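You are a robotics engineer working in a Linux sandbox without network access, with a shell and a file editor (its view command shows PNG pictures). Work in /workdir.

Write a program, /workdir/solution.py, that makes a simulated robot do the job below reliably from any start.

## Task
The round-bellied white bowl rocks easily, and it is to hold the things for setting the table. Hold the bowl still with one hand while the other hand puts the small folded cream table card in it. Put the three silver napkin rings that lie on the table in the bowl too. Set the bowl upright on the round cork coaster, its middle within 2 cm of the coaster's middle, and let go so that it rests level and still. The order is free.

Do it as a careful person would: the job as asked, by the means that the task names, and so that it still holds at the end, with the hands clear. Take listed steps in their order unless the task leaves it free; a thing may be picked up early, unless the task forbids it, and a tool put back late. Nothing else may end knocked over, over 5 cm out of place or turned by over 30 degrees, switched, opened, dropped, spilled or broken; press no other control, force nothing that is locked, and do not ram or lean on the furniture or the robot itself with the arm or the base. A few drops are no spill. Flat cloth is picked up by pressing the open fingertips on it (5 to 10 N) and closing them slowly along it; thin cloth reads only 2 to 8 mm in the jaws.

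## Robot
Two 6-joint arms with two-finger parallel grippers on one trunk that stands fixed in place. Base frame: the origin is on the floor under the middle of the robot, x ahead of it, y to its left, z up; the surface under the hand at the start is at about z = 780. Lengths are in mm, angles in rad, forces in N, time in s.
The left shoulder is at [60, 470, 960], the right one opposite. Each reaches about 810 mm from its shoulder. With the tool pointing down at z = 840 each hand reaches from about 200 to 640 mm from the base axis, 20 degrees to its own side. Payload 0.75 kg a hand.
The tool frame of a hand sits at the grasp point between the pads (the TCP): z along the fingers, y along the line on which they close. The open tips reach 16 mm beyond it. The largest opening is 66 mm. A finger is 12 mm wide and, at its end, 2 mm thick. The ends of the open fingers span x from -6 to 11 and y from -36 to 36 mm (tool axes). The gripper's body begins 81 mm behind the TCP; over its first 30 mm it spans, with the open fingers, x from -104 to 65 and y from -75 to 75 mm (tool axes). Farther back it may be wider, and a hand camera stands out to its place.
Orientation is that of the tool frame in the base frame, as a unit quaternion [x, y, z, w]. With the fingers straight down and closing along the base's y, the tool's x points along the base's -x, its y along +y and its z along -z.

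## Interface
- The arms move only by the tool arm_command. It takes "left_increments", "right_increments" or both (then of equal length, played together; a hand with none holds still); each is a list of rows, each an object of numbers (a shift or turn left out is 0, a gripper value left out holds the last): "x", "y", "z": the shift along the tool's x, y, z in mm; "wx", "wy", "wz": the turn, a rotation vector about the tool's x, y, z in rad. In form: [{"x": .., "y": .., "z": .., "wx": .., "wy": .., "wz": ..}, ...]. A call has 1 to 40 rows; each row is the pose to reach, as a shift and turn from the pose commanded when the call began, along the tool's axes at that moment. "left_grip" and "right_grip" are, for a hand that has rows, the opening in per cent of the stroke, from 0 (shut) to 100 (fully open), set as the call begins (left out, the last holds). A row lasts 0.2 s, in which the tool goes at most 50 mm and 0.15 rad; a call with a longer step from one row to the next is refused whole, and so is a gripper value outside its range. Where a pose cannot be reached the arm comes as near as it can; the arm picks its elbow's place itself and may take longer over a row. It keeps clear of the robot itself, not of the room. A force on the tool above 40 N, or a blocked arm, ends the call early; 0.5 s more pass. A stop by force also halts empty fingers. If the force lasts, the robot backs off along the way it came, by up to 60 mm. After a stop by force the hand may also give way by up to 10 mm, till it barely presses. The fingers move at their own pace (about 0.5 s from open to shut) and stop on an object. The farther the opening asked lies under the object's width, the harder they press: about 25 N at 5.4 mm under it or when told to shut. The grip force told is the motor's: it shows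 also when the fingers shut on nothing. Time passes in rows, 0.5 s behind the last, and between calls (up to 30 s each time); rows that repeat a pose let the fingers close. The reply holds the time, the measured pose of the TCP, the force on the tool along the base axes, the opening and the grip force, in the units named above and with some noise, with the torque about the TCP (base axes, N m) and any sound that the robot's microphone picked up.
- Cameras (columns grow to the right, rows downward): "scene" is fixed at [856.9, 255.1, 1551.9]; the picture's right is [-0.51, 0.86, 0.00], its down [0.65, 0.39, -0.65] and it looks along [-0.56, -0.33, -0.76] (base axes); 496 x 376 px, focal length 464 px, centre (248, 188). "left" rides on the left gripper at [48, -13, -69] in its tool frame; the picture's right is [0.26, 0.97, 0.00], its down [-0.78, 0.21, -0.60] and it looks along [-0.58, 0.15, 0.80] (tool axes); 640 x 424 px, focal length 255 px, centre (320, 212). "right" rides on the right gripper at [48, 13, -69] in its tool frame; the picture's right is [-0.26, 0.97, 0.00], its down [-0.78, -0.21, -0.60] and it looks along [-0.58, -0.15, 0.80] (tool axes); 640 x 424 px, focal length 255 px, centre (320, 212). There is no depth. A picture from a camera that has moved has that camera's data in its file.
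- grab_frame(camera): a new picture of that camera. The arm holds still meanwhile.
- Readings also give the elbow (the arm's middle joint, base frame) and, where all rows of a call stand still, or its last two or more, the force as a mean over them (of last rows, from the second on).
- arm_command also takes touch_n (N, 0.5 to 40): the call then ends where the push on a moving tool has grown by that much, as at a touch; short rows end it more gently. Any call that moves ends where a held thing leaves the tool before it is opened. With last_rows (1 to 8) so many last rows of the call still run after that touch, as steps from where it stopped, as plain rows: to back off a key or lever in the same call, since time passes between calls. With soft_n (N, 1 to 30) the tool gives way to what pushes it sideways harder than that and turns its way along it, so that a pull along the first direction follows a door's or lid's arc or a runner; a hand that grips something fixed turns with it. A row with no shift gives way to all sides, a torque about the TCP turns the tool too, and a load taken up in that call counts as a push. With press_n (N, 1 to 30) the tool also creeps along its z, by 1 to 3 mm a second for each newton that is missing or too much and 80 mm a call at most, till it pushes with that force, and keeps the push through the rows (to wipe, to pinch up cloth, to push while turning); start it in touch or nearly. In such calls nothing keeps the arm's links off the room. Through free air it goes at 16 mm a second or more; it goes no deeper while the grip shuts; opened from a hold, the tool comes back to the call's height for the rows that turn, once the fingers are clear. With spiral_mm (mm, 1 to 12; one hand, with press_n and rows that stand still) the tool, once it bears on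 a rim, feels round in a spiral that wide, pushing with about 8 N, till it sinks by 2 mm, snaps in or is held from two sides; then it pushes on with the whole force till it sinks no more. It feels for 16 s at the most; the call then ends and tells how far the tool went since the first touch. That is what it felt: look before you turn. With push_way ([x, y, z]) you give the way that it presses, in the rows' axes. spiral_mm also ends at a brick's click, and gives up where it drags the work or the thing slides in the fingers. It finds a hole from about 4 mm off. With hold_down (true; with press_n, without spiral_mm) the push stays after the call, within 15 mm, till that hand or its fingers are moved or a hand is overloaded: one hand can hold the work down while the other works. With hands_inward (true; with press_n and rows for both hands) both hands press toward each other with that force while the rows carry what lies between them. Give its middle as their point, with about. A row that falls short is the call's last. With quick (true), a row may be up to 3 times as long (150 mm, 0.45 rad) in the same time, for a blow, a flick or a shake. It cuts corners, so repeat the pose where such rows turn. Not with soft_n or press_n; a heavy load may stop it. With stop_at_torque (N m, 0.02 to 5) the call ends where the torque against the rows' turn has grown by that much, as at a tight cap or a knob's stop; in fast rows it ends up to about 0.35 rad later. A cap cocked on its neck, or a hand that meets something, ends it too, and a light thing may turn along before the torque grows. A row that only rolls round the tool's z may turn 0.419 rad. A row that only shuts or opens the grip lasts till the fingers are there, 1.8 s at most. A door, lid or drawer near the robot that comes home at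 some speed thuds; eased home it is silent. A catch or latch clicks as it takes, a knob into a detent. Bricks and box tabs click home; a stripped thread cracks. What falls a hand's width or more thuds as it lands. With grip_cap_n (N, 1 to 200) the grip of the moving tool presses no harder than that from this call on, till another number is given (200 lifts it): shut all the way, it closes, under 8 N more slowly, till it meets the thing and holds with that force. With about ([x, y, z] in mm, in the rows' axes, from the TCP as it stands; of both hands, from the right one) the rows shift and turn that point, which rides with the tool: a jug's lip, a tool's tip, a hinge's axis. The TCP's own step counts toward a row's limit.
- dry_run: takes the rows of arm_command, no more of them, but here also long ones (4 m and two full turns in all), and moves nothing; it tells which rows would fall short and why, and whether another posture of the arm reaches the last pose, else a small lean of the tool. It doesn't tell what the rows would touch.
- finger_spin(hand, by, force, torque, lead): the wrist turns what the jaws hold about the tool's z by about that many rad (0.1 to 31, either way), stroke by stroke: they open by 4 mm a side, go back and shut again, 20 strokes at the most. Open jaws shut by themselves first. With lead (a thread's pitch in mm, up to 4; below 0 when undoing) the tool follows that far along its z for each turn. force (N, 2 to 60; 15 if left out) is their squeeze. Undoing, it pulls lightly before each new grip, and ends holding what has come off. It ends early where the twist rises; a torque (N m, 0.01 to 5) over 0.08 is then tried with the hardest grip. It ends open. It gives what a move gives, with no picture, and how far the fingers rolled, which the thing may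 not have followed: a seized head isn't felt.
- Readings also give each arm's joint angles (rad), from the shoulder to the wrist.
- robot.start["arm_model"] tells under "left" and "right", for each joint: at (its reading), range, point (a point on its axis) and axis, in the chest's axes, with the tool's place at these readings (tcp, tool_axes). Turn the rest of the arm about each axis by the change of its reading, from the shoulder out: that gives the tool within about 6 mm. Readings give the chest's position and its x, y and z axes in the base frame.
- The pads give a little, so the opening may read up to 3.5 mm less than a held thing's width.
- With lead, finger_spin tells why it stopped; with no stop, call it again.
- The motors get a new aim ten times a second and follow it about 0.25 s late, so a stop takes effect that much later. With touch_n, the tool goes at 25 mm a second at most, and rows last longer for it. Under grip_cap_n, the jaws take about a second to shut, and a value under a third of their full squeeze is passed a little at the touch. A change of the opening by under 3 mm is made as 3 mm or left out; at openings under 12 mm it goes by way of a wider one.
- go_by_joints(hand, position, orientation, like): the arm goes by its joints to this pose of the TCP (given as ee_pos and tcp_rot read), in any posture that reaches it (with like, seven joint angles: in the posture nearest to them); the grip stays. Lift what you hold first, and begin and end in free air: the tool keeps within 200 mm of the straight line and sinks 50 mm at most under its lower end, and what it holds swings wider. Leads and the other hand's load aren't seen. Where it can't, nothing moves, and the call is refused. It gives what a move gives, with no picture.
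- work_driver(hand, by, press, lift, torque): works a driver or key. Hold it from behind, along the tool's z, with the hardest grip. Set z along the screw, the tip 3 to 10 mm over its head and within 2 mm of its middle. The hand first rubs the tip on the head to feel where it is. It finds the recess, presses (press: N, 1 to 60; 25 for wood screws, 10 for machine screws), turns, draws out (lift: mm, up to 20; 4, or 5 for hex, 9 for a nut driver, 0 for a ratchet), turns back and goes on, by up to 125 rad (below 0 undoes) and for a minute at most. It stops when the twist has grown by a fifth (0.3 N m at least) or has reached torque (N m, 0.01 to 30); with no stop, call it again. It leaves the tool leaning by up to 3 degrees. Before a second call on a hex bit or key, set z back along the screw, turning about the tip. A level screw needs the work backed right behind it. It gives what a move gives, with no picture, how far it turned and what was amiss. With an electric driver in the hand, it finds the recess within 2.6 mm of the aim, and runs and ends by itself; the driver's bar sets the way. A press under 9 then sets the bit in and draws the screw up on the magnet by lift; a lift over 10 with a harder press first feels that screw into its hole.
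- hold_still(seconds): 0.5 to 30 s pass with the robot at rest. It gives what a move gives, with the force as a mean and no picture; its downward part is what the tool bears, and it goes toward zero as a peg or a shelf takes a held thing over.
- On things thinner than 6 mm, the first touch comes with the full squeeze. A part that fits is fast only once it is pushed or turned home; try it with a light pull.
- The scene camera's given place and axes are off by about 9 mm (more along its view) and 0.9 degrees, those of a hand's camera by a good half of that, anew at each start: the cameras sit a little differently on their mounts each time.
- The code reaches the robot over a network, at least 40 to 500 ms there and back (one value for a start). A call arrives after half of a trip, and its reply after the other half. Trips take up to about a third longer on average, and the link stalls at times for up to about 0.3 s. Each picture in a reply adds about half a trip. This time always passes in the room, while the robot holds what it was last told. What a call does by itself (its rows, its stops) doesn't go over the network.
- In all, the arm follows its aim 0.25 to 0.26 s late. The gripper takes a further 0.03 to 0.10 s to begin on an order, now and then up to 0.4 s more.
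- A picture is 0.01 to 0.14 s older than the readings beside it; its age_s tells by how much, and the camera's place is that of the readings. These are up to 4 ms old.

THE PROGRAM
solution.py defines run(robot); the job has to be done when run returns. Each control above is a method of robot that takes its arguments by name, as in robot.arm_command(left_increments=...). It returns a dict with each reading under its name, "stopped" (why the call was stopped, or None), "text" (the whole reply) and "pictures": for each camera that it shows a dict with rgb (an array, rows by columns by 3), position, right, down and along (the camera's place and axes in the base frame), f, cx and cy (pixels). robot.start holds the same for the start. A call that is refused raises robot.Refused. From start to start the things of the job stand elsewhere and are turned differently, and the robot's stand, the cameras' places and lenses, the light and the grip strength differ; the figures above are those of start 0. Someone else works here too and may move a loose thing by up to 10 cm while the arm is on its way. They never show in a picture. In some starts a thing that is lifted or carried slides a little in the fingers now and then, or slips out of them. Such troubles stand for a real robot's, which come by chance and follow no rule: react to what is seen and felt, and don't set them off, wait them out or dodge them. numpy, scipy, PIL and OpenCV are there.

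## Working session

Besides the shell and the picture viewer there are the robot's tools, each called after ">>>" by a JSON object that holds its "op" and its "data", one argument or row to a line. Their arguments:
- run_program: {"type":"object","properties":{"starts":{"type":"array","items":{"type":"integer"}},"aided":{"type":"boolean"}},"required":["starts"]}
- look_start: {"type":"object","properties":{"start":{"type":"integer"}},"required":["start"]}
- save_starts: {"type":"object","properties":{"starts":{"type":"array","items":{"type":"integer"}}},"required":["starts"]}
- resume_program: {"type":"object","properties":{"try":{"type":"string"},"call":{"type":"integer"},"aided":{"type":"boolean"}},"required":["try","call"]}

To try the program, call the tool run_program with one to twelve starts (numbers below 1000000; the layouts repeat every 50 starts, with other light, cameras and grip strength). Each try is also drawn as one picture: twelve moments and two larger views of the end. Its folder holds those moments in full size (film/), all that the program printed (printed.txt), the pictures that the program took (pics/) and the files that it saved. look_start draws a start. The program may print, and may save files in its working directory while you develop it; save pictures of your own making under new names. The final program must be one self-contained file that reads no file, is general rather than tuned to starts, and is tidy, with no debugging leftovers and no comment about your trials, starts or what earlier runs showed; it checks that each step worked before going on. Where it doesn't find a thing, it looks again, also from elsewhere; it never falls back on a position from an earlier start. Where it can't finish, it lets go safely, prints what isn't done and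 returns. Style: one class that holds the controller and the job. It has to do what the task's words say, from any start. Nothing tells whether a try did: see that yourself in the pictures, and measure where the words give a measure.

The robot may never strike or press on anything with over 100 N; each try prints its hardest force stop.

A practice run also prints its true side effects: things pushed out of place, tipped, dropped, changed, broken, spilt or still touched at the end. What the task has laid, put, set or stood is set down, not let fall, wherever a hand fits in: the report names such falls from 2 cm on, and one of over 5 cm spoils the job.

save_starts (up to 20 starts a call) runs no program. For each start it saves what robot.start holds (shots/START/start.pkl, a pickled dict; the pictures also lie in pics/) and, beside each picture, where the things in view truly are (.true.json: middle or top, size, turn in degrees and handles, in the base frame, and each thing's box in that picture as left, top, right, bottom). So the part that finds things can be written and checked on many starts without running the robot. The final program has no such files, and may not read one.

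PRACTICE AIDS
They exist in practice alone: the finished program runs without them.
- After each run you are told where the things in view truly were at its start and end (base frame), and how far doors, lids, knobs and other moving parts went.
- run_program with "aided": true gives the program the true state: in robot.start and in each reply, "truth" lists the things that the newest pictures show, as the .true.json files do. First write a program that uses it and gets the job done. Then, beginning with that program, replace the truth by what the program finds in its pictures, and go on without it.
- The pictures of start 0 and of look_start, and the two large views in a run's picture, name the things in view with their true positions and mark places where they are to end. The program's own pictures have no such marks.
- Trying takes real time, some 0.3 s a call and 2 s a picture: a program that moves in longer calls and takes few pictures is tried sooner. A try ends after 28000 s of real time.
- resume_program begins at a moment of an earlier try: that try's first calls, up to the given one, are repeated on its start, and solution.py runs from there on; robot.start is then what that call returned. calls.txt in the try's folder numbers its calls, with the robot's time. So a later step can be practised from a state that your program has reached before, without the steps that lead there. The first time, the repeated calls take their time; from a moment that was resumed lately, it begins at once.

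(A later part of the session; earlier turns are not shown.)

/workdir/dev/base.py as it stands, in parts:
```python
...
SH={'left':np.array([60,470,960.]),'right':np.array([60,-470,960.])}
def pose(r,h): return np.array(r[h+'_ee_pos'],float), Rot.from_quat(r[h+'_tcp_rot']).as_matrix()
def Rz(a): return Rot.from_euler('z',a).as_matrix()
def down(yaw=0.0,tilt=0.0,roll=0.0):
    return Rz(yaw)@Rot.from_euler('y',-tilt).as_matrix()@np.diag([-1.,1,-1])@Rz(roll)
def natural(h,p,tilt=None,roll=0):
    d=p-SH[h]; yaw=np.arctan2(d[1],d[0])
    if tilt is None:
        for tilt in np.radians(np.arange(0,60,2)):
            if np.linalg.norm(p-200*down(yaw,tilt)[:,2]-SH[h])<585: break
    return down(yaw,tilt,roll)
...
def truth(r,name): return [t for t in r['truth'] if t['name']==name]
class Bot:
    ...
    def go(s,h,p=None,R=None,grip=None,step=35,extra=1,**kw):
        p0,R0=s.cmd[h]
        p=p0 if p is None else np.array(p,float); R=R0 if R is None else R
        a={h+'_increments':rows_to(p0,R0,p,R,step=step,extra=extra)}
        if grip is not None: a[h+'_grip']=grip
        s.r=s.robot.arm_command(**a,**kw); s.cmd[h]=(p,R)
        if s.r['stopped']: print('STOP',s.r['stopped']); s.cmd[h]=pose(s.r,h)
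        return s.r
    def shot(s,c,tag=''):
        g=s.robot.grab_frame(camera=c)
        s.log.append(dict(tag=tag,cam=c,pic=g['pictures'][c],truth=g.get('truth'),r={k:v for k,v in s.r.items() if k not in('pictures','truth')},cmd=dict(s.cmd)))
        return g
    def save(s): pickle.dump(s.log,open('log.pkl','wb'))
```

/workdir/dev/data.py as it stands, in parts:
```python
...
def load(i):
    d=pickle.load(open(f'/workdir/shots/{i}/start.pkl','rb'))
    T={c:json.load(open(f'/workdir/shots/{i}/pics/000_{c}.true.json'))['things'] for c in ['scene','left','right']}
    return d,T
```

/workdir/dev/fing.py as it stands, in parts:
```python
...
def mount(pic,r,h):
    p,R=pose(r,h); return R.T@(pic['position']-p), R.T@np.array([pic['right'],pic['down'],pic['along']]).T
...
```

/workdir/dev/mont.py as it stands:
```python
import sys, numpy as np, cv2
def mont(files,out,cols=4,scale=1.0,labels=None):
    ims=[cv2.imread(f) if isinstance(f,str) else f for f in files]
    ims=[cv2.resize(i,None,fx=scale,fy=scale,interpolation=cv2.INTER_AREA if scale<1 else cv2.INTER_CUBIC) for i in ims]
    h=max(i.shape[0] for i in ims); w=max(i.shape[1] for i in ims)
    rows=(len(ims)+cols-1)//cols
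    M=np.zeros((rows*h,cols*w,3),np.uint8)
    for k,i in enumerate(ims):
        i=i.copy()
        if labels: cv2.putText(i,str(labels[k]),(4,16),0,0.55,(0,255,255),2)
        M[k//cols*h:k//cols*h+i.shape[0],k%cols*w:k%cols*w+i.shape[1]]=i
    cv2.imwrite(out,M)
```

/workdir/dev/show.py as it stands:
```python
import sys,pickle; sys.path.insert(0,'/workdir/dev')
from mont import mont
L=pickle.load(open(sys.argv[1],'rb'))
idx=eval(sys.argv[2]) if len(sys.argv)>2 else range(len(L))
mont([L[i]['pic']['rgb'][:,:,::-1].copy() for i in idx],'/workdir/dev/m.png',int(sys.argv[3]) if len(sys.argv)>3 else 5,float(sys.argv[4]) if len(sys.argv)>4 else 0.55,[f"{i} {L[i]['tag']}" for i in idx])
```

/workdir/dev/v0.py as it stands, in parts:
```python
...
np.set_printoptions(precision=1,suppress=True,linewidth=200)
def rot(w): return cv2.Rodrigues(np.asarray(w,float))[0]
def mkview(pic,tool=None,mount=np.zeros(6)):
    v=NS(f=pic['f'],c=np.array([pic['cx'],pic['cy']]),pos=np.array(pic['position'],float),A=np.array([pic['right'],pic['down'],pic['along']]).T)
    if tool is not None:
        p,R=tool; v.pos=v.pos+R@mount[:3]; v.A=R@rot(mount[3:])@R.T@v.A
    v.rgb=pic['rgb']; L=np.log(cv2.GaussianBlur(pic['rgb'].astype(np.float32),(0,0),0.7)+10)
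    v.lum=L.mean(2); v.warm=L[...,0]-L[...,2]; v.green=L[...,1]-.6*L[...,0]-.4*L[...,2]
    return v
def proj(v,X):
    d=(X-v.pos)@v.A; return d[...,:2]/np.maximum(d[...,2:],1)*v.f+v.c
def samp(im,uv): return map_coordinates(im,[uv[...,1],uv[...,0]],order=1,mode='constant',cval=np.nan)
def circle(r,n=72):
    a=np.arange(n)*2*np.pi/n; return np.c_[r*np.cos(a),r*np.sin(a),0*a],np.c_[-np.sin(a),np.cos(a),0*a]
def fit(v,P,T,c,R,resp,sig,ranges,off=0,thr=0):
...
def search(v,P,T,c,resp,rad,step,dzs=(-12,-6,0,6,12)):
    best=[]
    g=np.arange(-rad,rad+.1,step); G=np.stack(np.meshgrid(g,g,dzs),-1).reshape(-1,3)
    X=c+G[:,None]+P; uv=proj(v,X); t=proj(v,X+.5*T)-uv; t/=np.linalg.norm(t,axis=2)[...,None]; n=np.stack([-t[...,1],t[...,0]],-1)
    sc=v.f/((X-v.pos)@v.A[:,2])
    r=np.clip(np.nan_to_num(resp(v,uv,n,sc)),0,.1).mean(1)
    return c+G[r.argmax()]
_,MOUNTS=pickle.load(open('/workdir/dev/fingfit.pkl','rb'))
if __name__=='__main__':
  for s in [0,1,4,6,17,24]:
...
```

```bash
cd /workdir; cat dev/base.py > solution.py; cat >> solution.py <<'E'
def run(robot):
    b=Bot(robot); r=robot.start
    bowl=np.array(truth(r,'cereal bowl')[0]['centre'])
    b.go('right',[300,-300,1000],down(0))
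    b.shot('right','cal')
    b.go('right',[260,-140,1010],down(np.radians(60),np.radians(50)))
    for yaw in [-30,-120,60]:
        b.go('left',[370,60,980],down(np.radians(yaw))); b.shot('right',f'hand{yaw}')
    b.go('left',[370,300,980],down(0))
    b.go('right',[300,-300,1000],down(0))
    R=down(np.radians(42),np.radians(30))
    u=np.array([np.cos(np.radians(42)),np.sin(np.radians(42)),0])
    p=bowl-130*u; p[2]=900
    b.go('right',p,R); b.shot('right','side')
    p[2]=830
    b.go('right',p,R); b.shot('right','side')
    p[2]=808
    b.go('right',p,R); b.shot('right','side')
    b.go('right',p+[0,0,120],R)
    R=down(np.radians(42),np.radians(-10))
    b.go('right',bowl+[0,0,110]+45*u,R); b.shot('right','top')
    b.save()
E
```

```text
(no output)
```

>>> {"op": "run_program", "data": {
  "starts": [5],
  "aided": true
}}

```text
start 5: the program ran to its end; ended at 41 s after 20 calls; force stops 0; side effects: none; picture: runs/005_start5/film.png
truly, at the start (base frame, mm): cereal bowl middle [398.0, -122.0, 814.0], turned 60.0 degrees; table card middle [412.0, 41.0, 808.0], turned -14.0 degrees; bowl top [398.0, -122.0, 788.0], turned 60.0 degrees; napkin ring middle [574.0, -20.0, 794.0], turned 152.0 degrees; napkin ring middle [314.0, 179.0, 794.0], turned -140.0 degrees; napkin ring middle [555.0, 272.0, 794.0], turned 162.0 degrees; coaster top [410.0, -423.0, 786.0], turned 91.0 degrees; coaster middle [410.0, -423.0, 783.0], turned 91.0 degrees
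truly, at the end (base frame, mm): cereal bowl middle [398.0, -122.0, 814.0], turned 60.0 degrees; table card middle [412.0, 41.0, 808.0], turned -14.0 degrees; bowl top [398.0, -122.0, 788.0], turned 60.0 degrees; napkin ring middle [574.0, -20.0, 794.0], turned 152.0 degrees; napkin ring middle [314.0, 179.0, 794.0], turned -140.0 degrees; napkin ring middle [555.0, 272.0, 794.0], turned 162.0 degrees; glue-stained coverless book middle [791.0, -110.0, 860.0], turned 0.0 degrees; tall coverless book middle [793.0, -78.0, 864.0], turned 0.0 degrees; thin coverless book middle [793.0, -139.0, 865.0], turned 0.0 degrees; short pale coverless book middle [793.0, -49.0, 854.0], turned 0.0 degrees; medium white pumpkin middle [695.0, 415.0, 833.0], turned -172.0 degrees; short tan coverless book middle [792.0, -16.0, 853.0], turned 0.0 degrees; brown carved bookend middle [796.0, -273.0, 878.0], turned 0.0 degrees; dark carved bookend middle [789.0, 124.0, 878.0], turned -180.0 degrees
```

```bash
cd /workdir; D=$(ls -d runs/*_start5 | tail -1); cat $D/printed.txt; python3 dev/show.py $D/log.pkl "[1,2,3,5,6,7]" 3 1.0
```

```text
(no output)
```

View /workdir/dev/m.png

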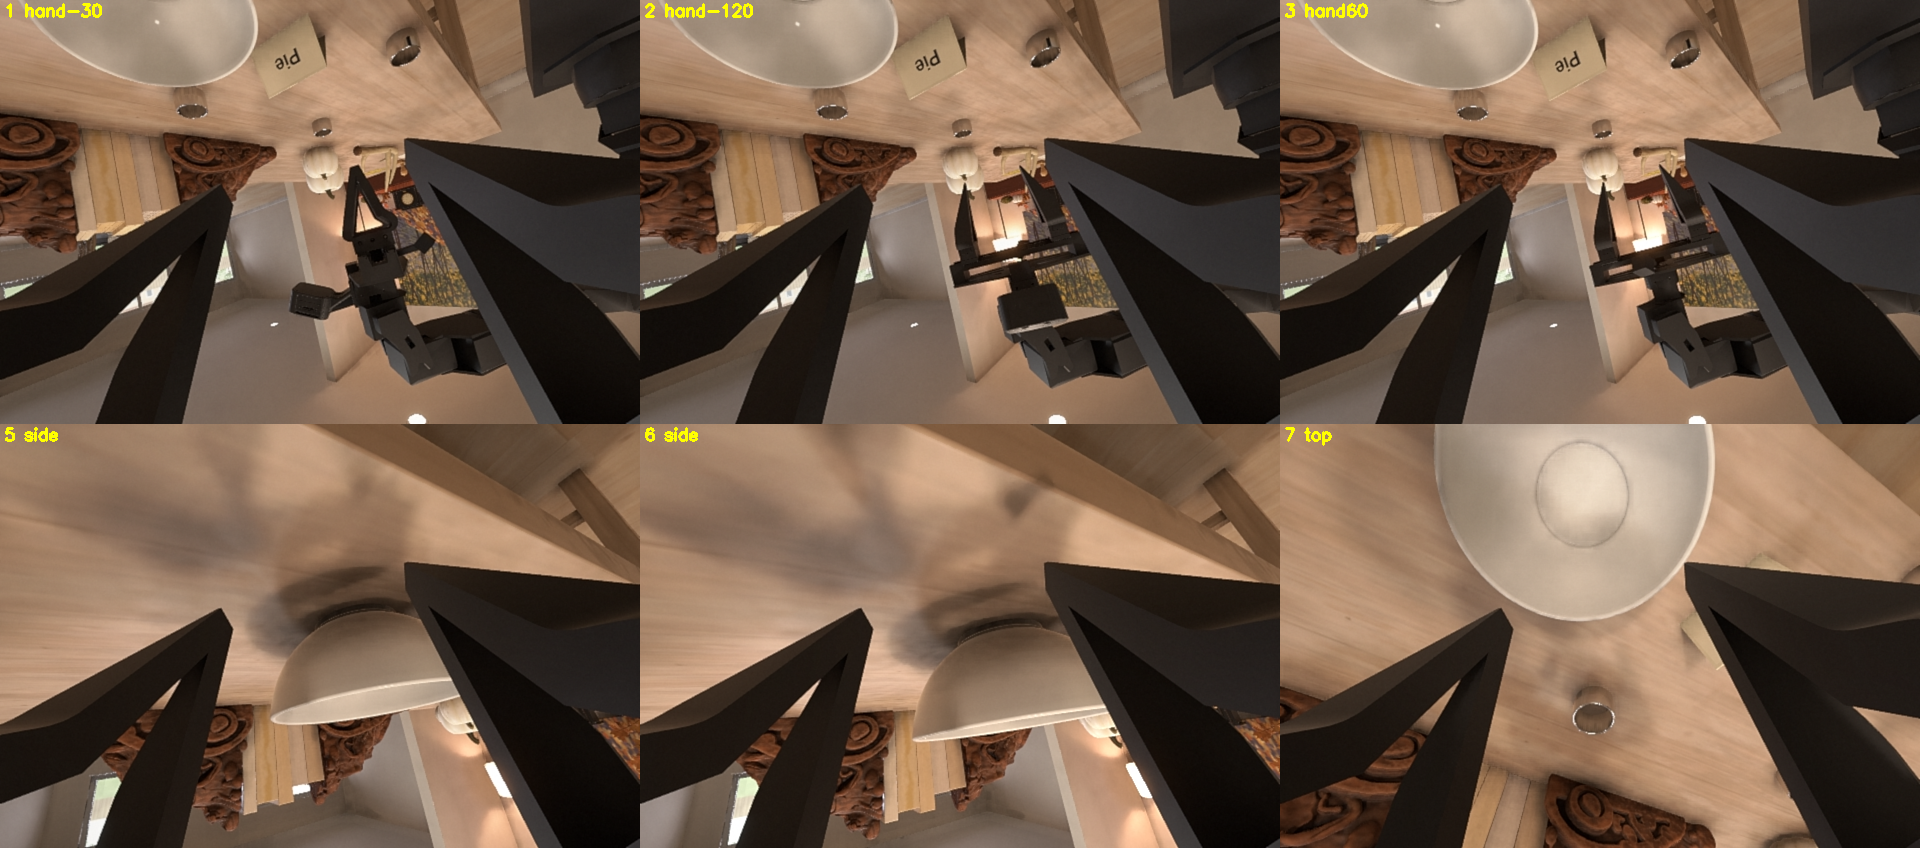

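```bash
cd /workdir; cat > dev/rect.py <<'E'
from v0 import *
from mont import mont
L=pickle.load(open('runs/005_start5/log.pkl','rb'))
def plane(v,o,ex,ey,xr,yr,s=3,gam=.55):
    xs=np.arange(*xr,1/s); ys=np.arange(*yr,1/s)[::-1]
    X=o+xs[None,:,None]*ex+ys[:,None,None]*ey; uv=proj(v,X).astype(np.float32)
    im=cv2.remap(v.rgb[:,:,::-1].copy(),uv[...,0],uv[...,1],cv2.INTER_CUBIC); im=(255*(im/255.)**gam).astype(np.uint8)
    for x in range(xr[0],xr[1],20):
        cv2.line(im,((x-xr[0])*s,0),((x-xr[0])*s,9999),(0,160,0),1); cv2.putText(im,str(x),((x-xr[0])*s+2,12),0,.4,(0,255,255))
    for y in range(yr[0],yr[1],20):
        cv2.line(im,(0,(yr[1]-y)*s),(9999,(yr[1]-y)*s),(0,160,0),1); cv2.putText(im,str(y),(2,(yr[1]-y)*s-2),0,.4,(0,255,255))
    return im
if __name__=='__main__':
  ims=[]
  for i,ax in [(1,0),(3,1)]:
    e=L[i]; v=mkview(e['pic'],pose(e['r'],'right'),MOUNTS[11]); p,R=pose(e['r'],'left')
    ims.append(plane(v,p,R[:,ax],-R[:,2],(-140,140),(-40,200)))
  e=L[5]; v=mkview(e['pic'],pose(e['r'],'right'),MOUNTS[11]); c=np.array([398,-122,847.])
  P,T=circle(74.5)
  c1=search(v,P[::2],T[::2],c,bowl_resp,24,1.5)
  c2,R2,q,uv=fit(v,P,T,c1,np.eye(3),bowl_resp,np.array([20,20,20,.05,.05,.001]),[8,6,4,3,2],thr=.02); print(c2,R2[:,2]*57,q)
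  d=c2-v.pos; n=R2[:,2]; d-=n*(d@n); D=np.linalg.norm(d); d/=D; print(D,(v.pos-c2)@n)
  ims.append(plane(v,c2-67*n,np.cross(d,n),n,(-100,100),(-20,80),4,1))
  e=L[7]; v=mkview(e['pic'],pose(e['r'],'right'),MOUNTS[11])
  c1=search(v,P[::2],T[::2],c,bowl_resp,24,1.5)
  c2,R2,q,uv=fit(v,P,T,c1,np.eye(3),bowl_resp,np.array([20,20,20,.05,.05,.001]),[8,6,4,3,2],thr=.02); print(c2,R2[:,2]*57,q)
  ims.append(plane(v,c2-59*R2[:,2],R2[:,0],R2[:,1],(-60,60),(-60,60),4,1))
  mont(ims,'dev/m.png',2)
E
python3 dev/rect.py
```

```text
[ 416.  -106.4  846.5] [-1.6 -1.  57. ] 0.6666666666666666
221.4700769531955 30.601417353319462
[ 402.3 -125.7  847.5] [-1.4 -1.4 57. ] 0.625
```

View /workdir/dev/m.png

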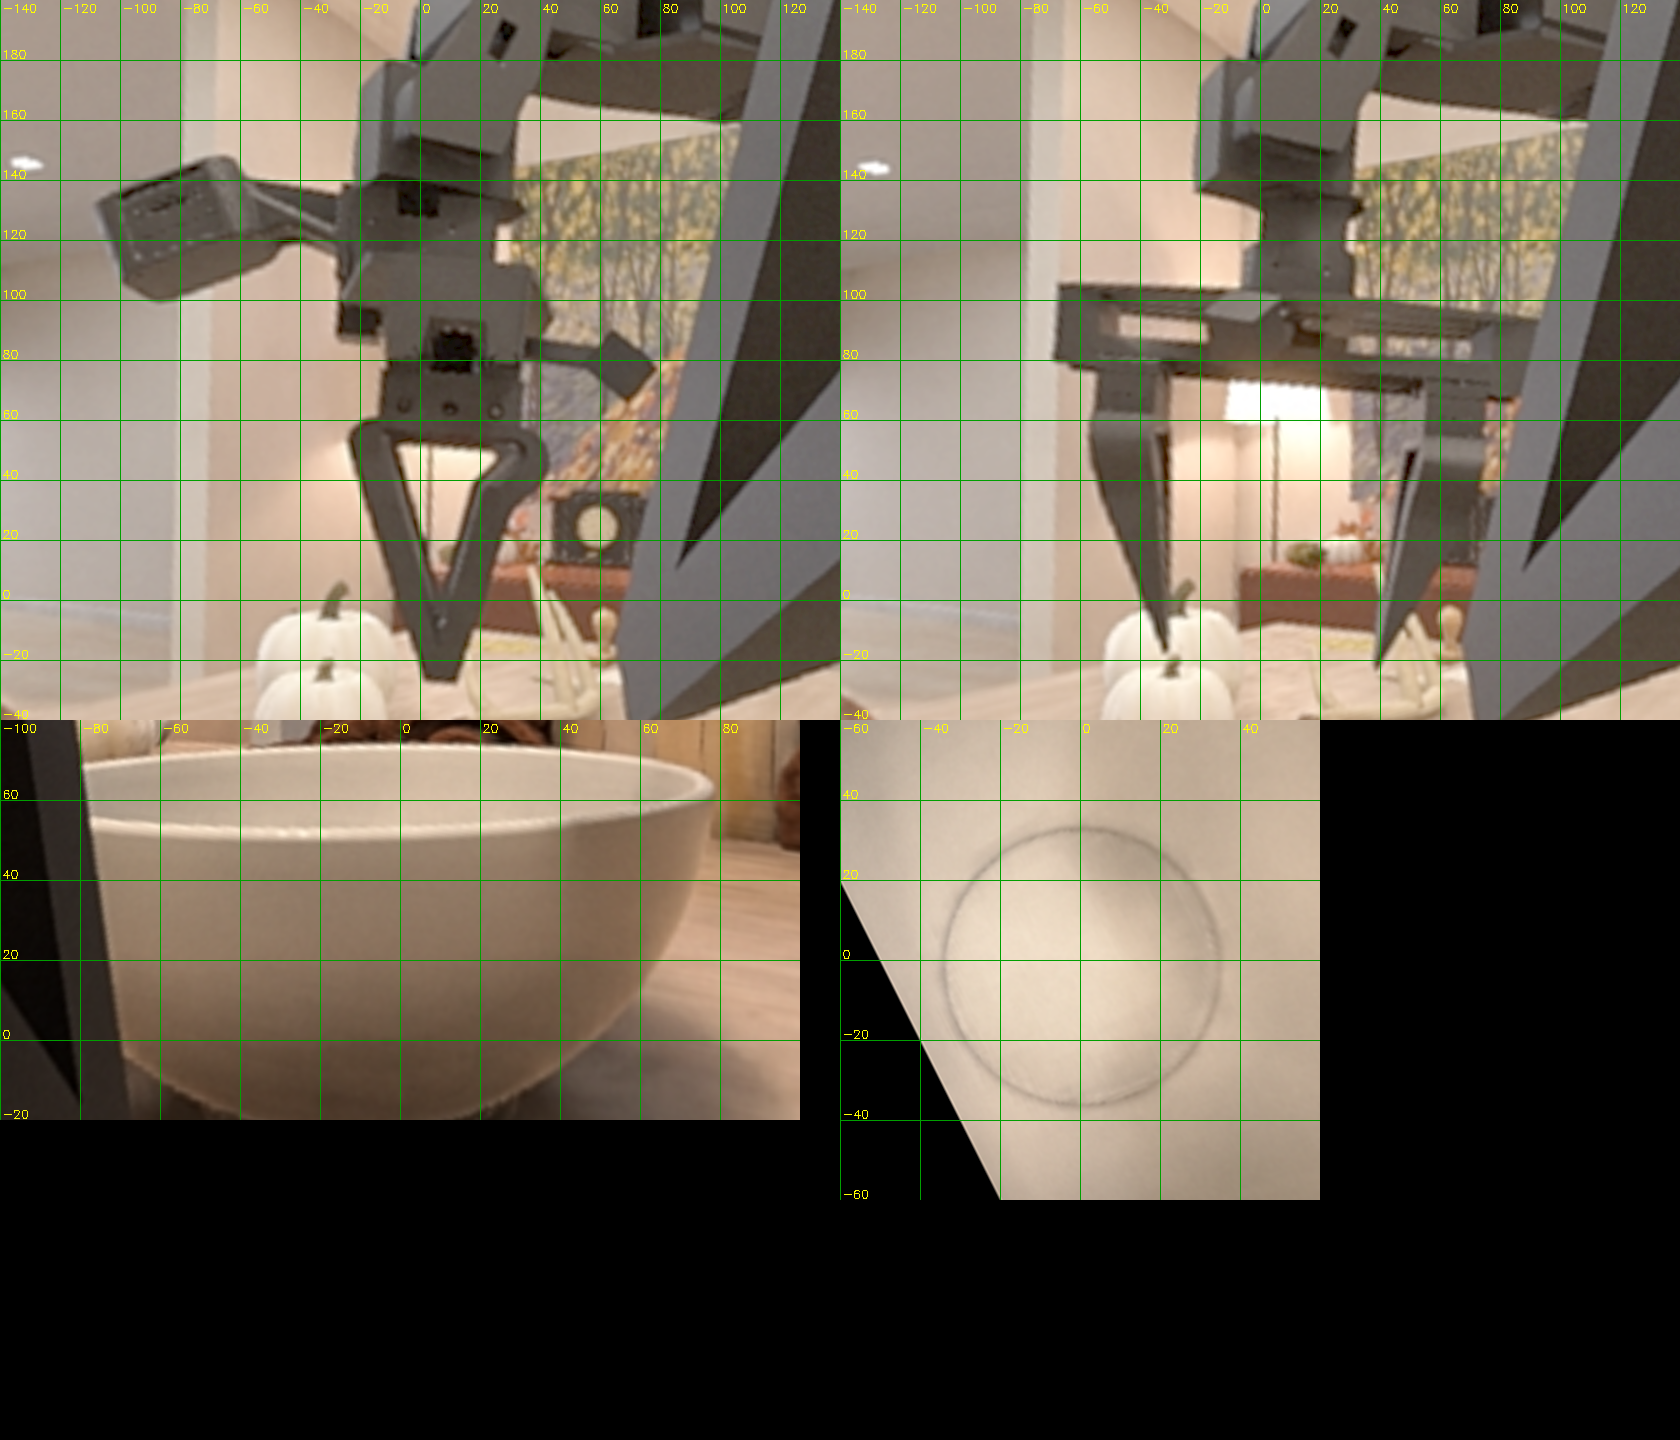

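```bash
cd /workdir
cat > dev/exp.py <<'E'
import cv2
from types import SimpleNamespace as NS
from scipy.ndimage import map_coordinates
np.set_printoptions(precision=1,suppress=True,linewidth=200)
UP=np.array([0,0,1.])
def unit(a): return np.array([np.cos(a),np.sin(a),0])
def finger_model(o):
    P=[];T=[]
    for s in(-1,1):
        y=o/2+.1
        for p0,d,ts,sg in [((8.34,s*(y+2.2),15.84),(.208,s*.419,-1),np.linspace(3,30,10),s),((8.34,s*y,15.84),(-1,0,0),[3,5,7],-s),((-1.41,s*y,15.84),(-.349,s*.094,-1),np.linspace(3,30,10),-s)]:
            for t in ts: P.append(np.array(p0)+t*np.array(d)); T.append(sg*np.array(d))
    return np.array(P),np.array(T)
def finger_resp(v,uv,n,sc): return samp(v.lum,uv-1.2*n)-samp(v.lum,uv+1.2*n)
def card_model(v,c,R):
    V=np.array([[-45,0,55],[45,0,55],[45,23,0],[-45,23,0],[45,-23,0],[-45,-23,0.]])
    q=proj(v,V@R.T+c).astype(np.float32); P=[];T=[]
    ins=lambda u:any(cv2.pointPolygonTest(q[list(k)],(float(u[0]),float(u[1])),False)>0 for k in[(0,1,2,3),(0,1,4,5)])
    for a,b in[(0,1),(1,2),(2,3),(3,0),(1,4),(4,5),(5,0)]:
        t=V[b]-V[a]; t/=np.linalg.norm(t); d=q[b]-q[a]; n=np.array([-d[1],d[0]])/(np.linalg.norm(d)+1e-6)
        for s in np.linspace(.08,.92,10):
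            X=V[a]+s*(V[b]-V[a]); u=proj(v,X@R.T+c); k=int(ins(u+2*n))-int(ins(u-2*n))
            if k: P.append(X);T.append(k*t)
    return np.array(P),np.array(T)
def card_resp(v,uv,n,sc): return 2*(samp(v.green,uv+1.5*n)-samp(v.green,uv-1.5*n))
class Exp(Bot):
    def __init__(s,robot):
        super().__init__(robot); s.mount={}; s.lean={h:np.zeros(3) for h in SH}
        for h in SH:
            p,R=pose(s.r,h); v=mkview(s.r['pictures'][h],(p,R)); P,T=finger_model(s.r[h+'_opening'])
            c=search(v,P@R.T,T@R.T,p,lambda *a:finger_resp(*a)*.2,12,1.,np.arange(-12,13,2))
            c,R2,q,_=fit(v,P,T,c,R,finger_resp,np.array([6,6,6,.008,.008,.008]),[8,5,3,2],thr=.1)
            D=R.T@R@R2.T@R; s.mount[h]=np.r_[R2.T@(v.pos-c)-R.T@(v.pos-p),Rot.from_matrix(R2.T@R).as_rotvec()]; print('mount',h,s.mount[h],q)
    def now(s,h):
        p,R=pose(s.r,h); return p,rot(s.lean[h])@R
    def mv(s,h,p,R,grip=None,step=35,fb=False,extra=1,**kw):
        p0,R0=s.cmd[h]; R=rot(-s.lean[h])@R; p=np.array(p,float)
        if fb: pm,Rm=pose(s.r,h); p=p+p0-pm; R=R0@Rm.T@R
        w=Rot.from_matrix(R0.T@R).as_rotvec(); n=int(max(1,np.ceil(np.linalg.norm(p-p0)/step),np.ceil(np.linalg.norm(w)/.1)))
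        rows=[]
        for i in range(n+extra):
            t=min(1,(i+1)/n); Rt=R0@rot(w*t); pt=(1-t)*(p0-200*R0[:,2])+t*(p-200*R[:,2])+200*Rt[:,2]
            rows.append(dict(zip(['x','y','z','wx','wy','wz'],map(float,np.r_[R0.T@(pt-p0),w*t]))))
        a={h+'_increments':rows}
        if grip is not None: a[h+'_grip']=grip
        s.r=s.robot.arm_command(**a,**kw); s.cmd[h]=(p,R)
        bad=[l for l in s.r['text'].split('\n') if not l.startswith(('left_','right_','clock','chest')) and 'allow' not in l]
        if bad or s.r['stopped']: print('NOTE',s.r['stopped'],bad)
        if s.r['stopped'] or 'out of reach' in s.r['text']: s.cmd[h]=pose(s.r,h)
    def grip(s,h,g,**kw):
        s.r=s.robot.arm_command(**{h+'_increments':[{}]*4,h+'_grip':g},**kw); print('  grip',h,g,s.r[h+'_opening'],s.r[h+'_gripper_force'],s.r[h+'_contact_force'],s.r['stopped'],[l for l in s.r['text'].split('\n') if not l.startswith(('left_','right_','clock','chest')) and 'allow' not in l])
    def view(s,h,tag=''):
        g=s.shot(h,tag); p,R=pose(s.r,h); v=mkview(g['pictures'][h],(p,R),s.mount[h]); L=rot(s.lean[h]); v.pos=p+L@(v.pos-p); v.A=L@v.A; s.truth=g['truth']; return v
    def look(s,h,kind,c,yaw=0,upd=True):
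        v=s.view(h,kind); p,_=pose(s.r,h); R0=Rz(yaw)
        if kind=='card': P,T=card_model(v,c,R0); resp=card_resp
        else: P,T=circle(21 if kind=='ring' else 74.5); resp=ring_resp if kind=='ring' else bowl_resp
        c1=search(v,P[::2]@R0.T,T[::2]@R0.T,c,resp,24,1.5)
        if kind=='card': P,T=card_model(v,c1,R0)
        k=.02 if kind=='ring' else .05
        c2,R2,q,uv=fit(v,P,T,c1,R0,resp,np.array([20,20,20,k,k,.1 if kind=='card' else .001]),[8,6,4,3,2],thr=.02)
        w=np.cross(R2[:,2],UP)
        if upd: s.lean[h]=s.lean[h]+w; c2=p+rot(w)@(c2-p)
        print('  look',h,kind,f'q{q:.2f}','c',c2,'d',c2-c,'w',np.degrees(w),'lean',np.degrees(s.lean[h]))
        return c2,np.arctan2(R2[1,0],R2[0,0])
    def state(s,tag):
        t=s.shot('scene',tag)['truth']; b=[x for x in t if x['name']=='cereal bowl'][0]; bc=np.array(b['centre'])
        print(tag,'bowl',bc,'tilt',b['tilt'],[(x['name'][-4:],(np.array(x['centre'])-bc*[1,1,0]).tolist(),x['tilt'],x['foot_top_z']) for x in t if x['name'] in('napkin ring','table card') and np.linalg.norm((np.array(x['centre'])-bc)[:2])<90]); return t
    def rimpose(s,c,phi,tilt,depth):
        u=unit(phi); R=Rz(phi+np.pi/2)@Rot.from_euler('x',tilt).as_matrix()@down()
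        return c+73*u+R[:,2]*(depth-16)-2.5*R[:,0],R
    def take_bowl(s,c,phi,tilt=np.radians(14),depth=26):
        h='right'; g,R=s.rimpose(c,phi,tilt,depth)
        s.mv(h,g-130*R[:,2],R,grip=70); s.mv(h,g-80*R[:,2],R)
        c,_=s.look(h,'bowl',c); g,R=s.rimpose(c,phi,tilt,depth)
        s.mv(h,g-40*R[:,2],R,fb=True,step=15)
        c,_=s.look(h,'bowl',c); g,R=s.rimpose(c,phi,tilt,depth)
        s.mv(h,g,R,fb=True,step=12); print('  at',s.now(h)[0]-g)
        s.grip(h,0); s.state('gripped'); c2,_=s.look(h,'bowl',c,upd=False)
        return c,g,R
    def take_ring(s,h,c,R):
        c=np.array(c)+[0,0,14]; off=lambda c:c-4*UP-2.5*R[:,0]
        s.mv(h,off(c)+130*UP,R,grip=100); s.mv(h,off(c)+70*UP,R)
        c,_=s.look(h,'ring',c); s.mv(h,off(c)+30*UP,R,fb=True,step=15)
        c,_=s.look(h,'ring',c); s.mv(h,off(c),R,fb=True,step=10); print('  at',s.now(h)[0]-off(c))
        s.grip(h,0); p,Rn=s.now(h); held=Rn.T@(c-28*UP-p); held[1]=0
        s.mv(h,p+130*UP,R); print('  lifted',s.r[h+'_opening']); return held
E
python3 - <<'E'
v=open('/workdir/dev/v0.py').read()
v=v[v.index('def rot(w)'):v.index('_,MOUNTS')]
open('/workdir/dev/lib.py','w').write(open('/workdir/dev/base.py').read()+v+open('/workdir/dev/exp.py').read())
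E
cat dev/lib.py > solution.py; cat >> solution.py <<'E'
def run(robot):
    b=Exp(robot); r=robot.start
    try: job(b,r)
    finally: b.save()
def job(b,r):
    rings=[np.array(t['centre']) for t in truth(r,'napkin ring')]
    card=truth(r,'table card')[0]; bowl=np.array(truth(r,'cereal bowl')[0]['centre'])+[0,0,33]
    b.mv('left',[300,300,1000],down(0))
    phi=np.radians(-110)
    c,g,R=b.take_bowl(bowl,phi)
    b.mv('right',g+30*UP,R,step=10); b.state('lifted'); b.look('right','bowl',c+b.now('right')[0]-g,upd=False); print(b.now('right')[0]-g,b.r['right_contact_force'],b.r['right_opening'])
    spot=np.array([350,-90,847.]); d=spot-c; d[2]=0
    b.mv('right',g+d+30*UP,R,step=15); b.state('carried'); print(b.now('right')[0]-g-d)
    b.mv('right',g+d-5*UP,R,step=6); b.state('down'); print(b.now('right')[0]-g-d,b.r['right_contact_force'])
    b.grip('right',50); b.state('released')
    b.mv('right',g+d-90*R[:,2],R); b.mv('right',[300,-400,1000],down(0))
    for k,c in enumerate(rings):
        R=natural('left',c+[0,0,20],None); R2=natural('left',spot,np.radians(15)); 
        tilt=max(np.arccos(-R[2,2]),np.radians(15)); R=natural('left',c,tilt)
        held=b.take_ring('left',c,R)
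        t=b.state('pre'); bc=np.array([x for x in t if x['name']=='cereal bowl'][0]['centre'])+[0,0,33]
        b.mv('left',bc+100*UP,R2); b.mv('left',bc+65*UP,R2)
        bc,_=b.look('left','bowl',bc)
        a=np.arctan2(-R2[1,0],-R2[0,0])+[2.09,-2.09,0][k]
        tgt=bc+28*unit(a)+(-59+14)*UP
        b.mv('left',tgt-R2@held,R2,fb=True,step=10); print('  at',b.now('left')[0]-tgt+R2@held,b.r['left_contact_force']); b.state('ring low')
        b.grip('left',82); b.state('ring released')
        b.mv('left',tgt-R2@held+130*UP,R2,step=20); b.state('ring done'); b.view('left','after')
E
```

```text
(no output)
```

>>> {"op": "run_program", "data": {
  "starts": [17],
  "aided": true
}}

```text
start 17: the program ran to its end; ended at 119 s after 78 calls; force stops 0; side effects: none; picture: runs/006_start17/film.png
truly, at the start (base frame, mm): cereal bowl middle [431.0, -93.0, 814.0], turned -146.0 degrees; table card middle [324.0, 93.0, 808.0], turned 155.0 degrees; bowl top [431.0, -93.0, 788.0], turned -146.0 degrees; napkin ring middle [491.0, 100.0, 794.0], turned 55.0 degrees; napkin ring middle [300.0, 205.0, 794.0], turned 5.0 degrees; napkin ring middle [483.0, 207.0, 794.0], turned 69.0 degrees; coaster top [405.0, -415.0, 786.0], turned -105.0 degrees; coaster middle [405.0, -415.0, 783.0], turned -105.0 degrees
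truly, at the end (base frame, mm): cereal bowl middle [348.0, -82.0, 814.0], turned -140.0 degrees; table card middle [324.0, 93.0, 808.0], turned 155.0 degrees; bowl top [348.0, -82.0, 788.0], turned -140.0 degrees; napkin ring middle [351.0, -78.0, 802.0], turned 28.0 degrees; napkin ring middle [321.0, -85.0, 817.0], turned -29.0 degrees; napkin ring middle [364.0, -112.0, 825.0], turned 39.0 degrees; coaster top [405.0, -415.0, 786.0], turned -105.0 degrees; coaster middle [405.0, -415.0, 783.0], turned -105.0 degrees; glue-stained coverless book middle [741.0, -110.0, 860.0], turned 0.0 degrees; thin coverless book middle [743.0, -139.0, 865.0], turned 0.0 degrees; tall coverless book middle [743.0, -78.0, 864.0], turned 0.0 degrees; short pale coverless book middle [743.0, -49.0, 854.0], turned 0.0 degrees; short tan coverless book middle [742.0, -16.0, 853.0], turned 0.0 degrees; brown carved bookend middle [746.0, -273.0, 878.0], turned 0.0 degrees; dark carved bookend middle [739.0, 124.0, 878.0], turned -180.0 degrees
14.] tilt 0 [('ring', [3.0, 6.0, 802.0], 0, [788.0, 816.0])]
ring done bowl [348. -82. 814.] tilt 0 [('ring', [3.0, 6.0, 802.0], 0, [788.0, 816.0])]
  look left ring q0.94 c [304.9 206.9 808.2] d [4.9 1.9 0.2] w [-0.3  0.7  0. ] lean [-1.4 -2.   0. ]
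  look left ring q0.89 c [301.1 205.9 806.6] d [-3.8 -1.  -1.6] w [-0.1  1.5  0. ] lean [-1.5 -0.5  0. ]
  at [ 1.3  0.3 -0.6]
  grip left 0 43.9 30.8 [1.8, -1.8, 8.5] None []
  lifted 43.5
pre bowl [348. -82. 814.] tilt 0 [('ring', [3.0, 6.0, 802.0], 0, [788.0, 816.0])]
  look left bowl q0.57 c [348.5 -81.8 845.2] d [ 0.5  0.2 -1.8] w [-0.7  3.   0. ] lean [-2.2  2.4  0. ]
  at [ 7.1 -0.7 22.7] [10.8, -18.6, 7.1]
ring low bowl [348. -82. 814.] tilt 0 [('ring', [3.0, 4.0, 802.0], 0, [788.0, 816.0]), ('ring', [-20.0, -1.0, 832.0], 7, [814.0, 850.0])]
  grip left 82 54.4 0.1 [4.7, -10.2, 2.0] None []
ring released bowl [348. -82. 814.] tilt 0 [('ring', [3.0, 4.0, 802.0], 0, [788.0, 816.0]), ('ring', [-27.0, -3.0, 817.0], 56, [783.0, 850.0])]
ring done bowl [348. -82. 814.] tilt 0 [('ring', [3.0, 4.0, 802.0], 0, [788.0, 816.0]), ('ring', [-27.0, -3.0, 817.0], 56, [783.0, 850.0])]
  look left ring q0.92 c [482.9 206.5 806.2] d [-0.1 -0.5 -1.8] w [-0.2 -0.9  0. ] lean [-2.4  1.5  0. ]
  look left ring q0.89 c [483.8 205.8 805.6] d [ 0.9 -0.8 -0.6] w [-0.3 -0.8  0. ] lean [-2.6  0.8  0. ]
  at [-0.4 -0.5 -1.2]
  grip left 0 44.5 32.3 [-1.7, 1.1, 6.0] None []
  lifted 44.5
pre bowl [348. -82. 814.] tilt 0 [('ring', [3.0, 4.0, 802.0], 0, [788.0, 816.0]), ('ring', [-27.0, -3.0, 817.0], 56, [783.0, 850.0])]
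  look left bowl q0.44 c [347.8 -81.6 845.3] d [-0.2  0.4 -1.7] w [ 0.6  2.2 -0. ] lean [-2.   2.9  0. ]
  at [ 1.1 -2.5 23. ] [5.6, -9.1, 3.3]
ring low bowl [348. -82. 814.] tilt 0 [('ring', [3.0, 4.0, 802.0], 0, [788.0, 816.0]), ('ring', [-27.0, -3.0, 817.0], 56, [783.0, 850.0]), ('ring', [14.0, -28.0, 841.0], 3, [826.0, 856.0])]
  grip left 82 54.4 0.0 [5.4, -9.9, 2.4] None []
ring released bowl [348. -82. 814.] tilt 0 [('ring', [3.0, 4.0, 802.0], 0, [788.0, 816.0]), ('ring', [-27.0, -3.0, 817.0], 56, [783.0, 850.0]), ('ring', [16.0, -30.0, 825.0], 19, [802.0, 847.0])]
NOTE None ['left hand out of reach, approached as far as the arm can: row 2 (row 2: joint 2 at its end (1 is at the shoulder); short by 10.0 mm and 0.0 rad)']
ring done bowl [348. -82. 814.] tilt 0 [('ring', [3.0, 4.0, 802.0], 0, [788.0, 816.0]), ('ring', [-27.0, -3.0, 817.0], 56, [783.0, 850.0]), ('ring', [16.0, -30.0, 825.0], 19, [802.0, 847.0])]
```

```bash
cd /workdir; D=$(ls -d runs/*_start17 | tail -1); cat $D/printed.txt
```

```text
mount left [ 3.   3.3 -4.3  0.  -0.  -0. ] 1.0
mount right [-2.  -3.  -1.9 -0.   0.   0. ] 0.9565217391304348
  look right bowl q0.51 c [429.8 -95.7 849.7] d [-1.2 -2.7  2.7] w [-0.2 -1.1  0. ] lean [-0.2 -1.1  0. ]
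  look right bowl q0.43 c [429.9 -95.9 850.1] d [ 0.1 -0.2  0.3] w [ 0.1  0.3 -0. ] lean [-0.  -0.7  0. ]
  at [0.5 0.1 0. ]
  grip right 0 9.9 32.1 [-6.8, -6.3, 3.7] None []
gripped bowl [427. -90. 814.] tilt 1 []
  look right bowl q0.18 c [427.1 -93.8 847. ] d [-2.8  2.1 -3. ] w [ 0.3  0.8 -0. ] lean [-0.  -0.7  0. ]
lifted bowl [419. -96. 818.] tilt 6 []
  look right bowl q0.15 c [421.2 -95.8 848.7] d [ -3.4   4.5 -11.1] w [ 2.5 -0.   0. ] lean [-0.  -0.7  0. ]
[-5.3 -4.4  9.7] [-1.1, -1.2, -13.7] 9.9
carried bowl [344. -88. 826.] tilt 5 []
[-0.3 -3.  17.4]
down bowl [348. -81. 815.] tilt 2 []
[3.3 2.2 1.9] [1.8, 0.8, 7.9]
  grip right 50 32.6 0.0 [-0.1, -2.4, -0.7] None []
released bowl [348. -82. 814.] tilt 0 []
  look left ring q0.96 c [492.7 102.6 806.4] d [ 1.7  2.6 -1.6] w [-0.7 -0.2  0. ] lean [-0.7 -0.2  0. ]
  look left ring q0.88 c [491.  100.3 805.7] d [-1.7 -2.3 -0.7] w [-1.   0.9  0. ] lean [-1.7  0.7  0. ]
  at [ 1.9  1.4 -0.1]
  grip left 0 44.9 31.9 [-4.6, 5.8, 2.9] None []
  lifted 44.9
pre bowl [348. -82. 814.] tilt 0 []
  look left bowl q0.25 c [347.1 -83.  858.9] d [-0.9 -1.  11.9] w [ 0.6 -3.4  0. ] lean [-1.1 -2.7  0. ]
  at [-3.5  0.2  0.4] [14.1, -26.1, -2.6]
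ring low bowl [348. -82. 814.] tilt 0 [('ring', [10.0, 22.0, 832.0], 4, [816.0, 848.0])]
  grip left 82 54.7 0.1 [15.0, -26.1, -3.5] None []
ring released bowl [348. -82. 814.] tilt 0 [('ring', [3.0, 6.0, 802.0], 0, [788.0, 816.0])]
ring done bowl [348. -82. 814.] tilt 0 [('ring', [3.0, 6.0, 802.0], 0, [788.0, 816.0])]
  look left ring q0.94 c [304.9 206.9 808.2] d [4.9 1.9 0.2] w [-0.3  0.7  0. ] lean [-1.4 -2.   0. ]
  look left ring q0.89 c [301.1 205.9 806.6] d [-3.8 -1.  -1.6] w [-0.1  1.5  0. ] lean [-1.5 -0.5  0. ]
  at [ 1.3  0.3 -0.6]
  grip left 0 43.9 30.8 [1.8, -1.8, 8.5] None []
  lifted 43.5
pre bowl [348. -82. 814.] tilt 0 [('ring', [3.0, 6.0, 802.0], 0, [788.0, 816.0])]
  look left bowl q0.57 c [348.5 -81.8 845.2] d [ 0.5  0.2 -1.8] w [-0.7  3.   0. ] lean [-2.2  2.4  0. ]
  at [ 7.1 -0.7 22.7] [10.8, -18.6, 7.1]
ring low bowl [348. -82. 814.] tilt 0 [('ring', [3.0, 4.0, 802.0], 0, [788.0, 816.0]), ('ring', [-20.0, -1.0, 832.0], 7, [814.0, 850.0])]
  grip left 82 54.4 0.1 [4.7, -10.2, 2.0] None []
ring released bowl [348. -82. 814.] tilt 0 [('ring', [3.0, 4.0, 802.0], 0, [788.0, 816.0]), ('ring', [-27.0, -3.0, 817.0], 56, [783.0, 850.0])]
ring done bowl [348. -82. 814.] tilt 0 [('ring', [3.0, 4.0, 802.0], 0, [788.0, 816.0]), ('ring', [-27.0, -3.0, 817.0], 56, [783.0, 850.0])]
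  look left ring q0.92 c [482.9 206.5 806.2] d [-0.1 -0.5 -1.8] w [-0.2 -0.9  0. ] lean [-2.4  1.5  0. ]
  look left ring q0.89 c [483.8 205.8 805.6] d [ 0.9 -0.8 -0.6] w [-0.3 -0.8  0. ] lean [-2.6  0.8  0. ]
  at [-0.4 -0.5 -1.2]
  grip left 0 44.5 32.3 [-1.7, 1.1, 6.0] None []
  lifted 44.5
pre bowl [348. -82. 814.] tilt 0 [('ring', [3.0, 4.0, 802.0], 0, [788.0, 816.0]), ('ring', [-27.0, -3.0, 817.0], 56, [783.0, 850.0])]
  look left bowl q0.44 c [347.8 -81.6 845.3] d [-0.2  0.4 -1.7] w [ 0.6  2.2 -0. ] lean [-2.   2.9  0. ]
  at [ 1.1 -2.5 23. ] [5.6, -9.1, 3.3]
ring low bowl [348. -82. 814.] tilt 0 [('ring', [3.0, 4.0, 802.0], 0, [788.0, 816.0]), ('ring', [-27.0, -3.0, 817.0], 56, [783.0, 850.0]), ('ring', [14.0, -28.0, 841.0], 3, [826.0, 856.0])]
  grip left 82 54.4 0.0 [5.4, -9.9, 2.4] None []
ring released bowl [348. -82. 814.] tilt 0 [('ring', [3.0, 4.0, 802.0], 0, [788.0, 816.0]), ('ring', [-27.0, -3.0, 817.0], 56, [783.0, 850.0]), ('ring', [16.0, -30.0, 825.0], 19, [802.0, 847.0])]
NOTE None ['left hand out of reach, approached as far as the arm can: row 2 (row 2: joint 2 at its end (1 is at the shoulder); short by 10.0 mm and 0.0 rad)']
ring done bowl [348. -82. 814.] tilt 0 [('ring', [3.0, 4.0, 802.0], 0, [788.0, 816.0]), ('ring', [-27.0, -3.0, 817.0], 56, [783.0, 850.0]), ('ring', [16.0, -30.0, 825.0], 19, [802.0, 847.0])]
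```

```bash
cd /workdir; python3 -c "
import pickle
L=pickle.load(open('runs/006_start17/log.pkl','rb')); print([(i,e['cam'][0],e['tag']) for i,e in enumerate(L)])"; python3 dev/show.py runs/006_start17/log.pkl "[1,3,5,12,16,20,24,28,31,32]" 4 0.75
```

```text
[(0, 'r', 'bowl'), (1, 'r', 'bowl'), (2, 's', 'gripped'), (3, 'r', 'bowl'), (4, 's', 'lifted'), (5, 'r', 'bowl'), (6, 's', 'carried'), (7, 's', 'down'), (8, 's', 'released'), (9, 'l', 'ring'), (10, 'l', 'ring'), (11, 's', 'pre'), (12, 'l', 'bowl'), (13, 's', 'ring low'), (14, 's', 'ring released'), (15, 's', 'ring done'), (16, 'l', 'after'), (17, 'l', 'ring'), (18, 'l', 'ring'), (19, 's', 'pre'), (20, 'l', 'bowl'), (21, 's', 'ring low'), (22, 's', 'ring released'), (23, 's', 'ring done'), (24, 'l', 'after'), (25, 'l', 'ring'), (26, 'l', 'ring'), (27, 's', 'pre'), (28, 'l', 'bowl'), (29, 's', 'ring low'), (30, 's', 'ring released'), (31, 's', 'ring done'), (32, 'l', 'after')]
```

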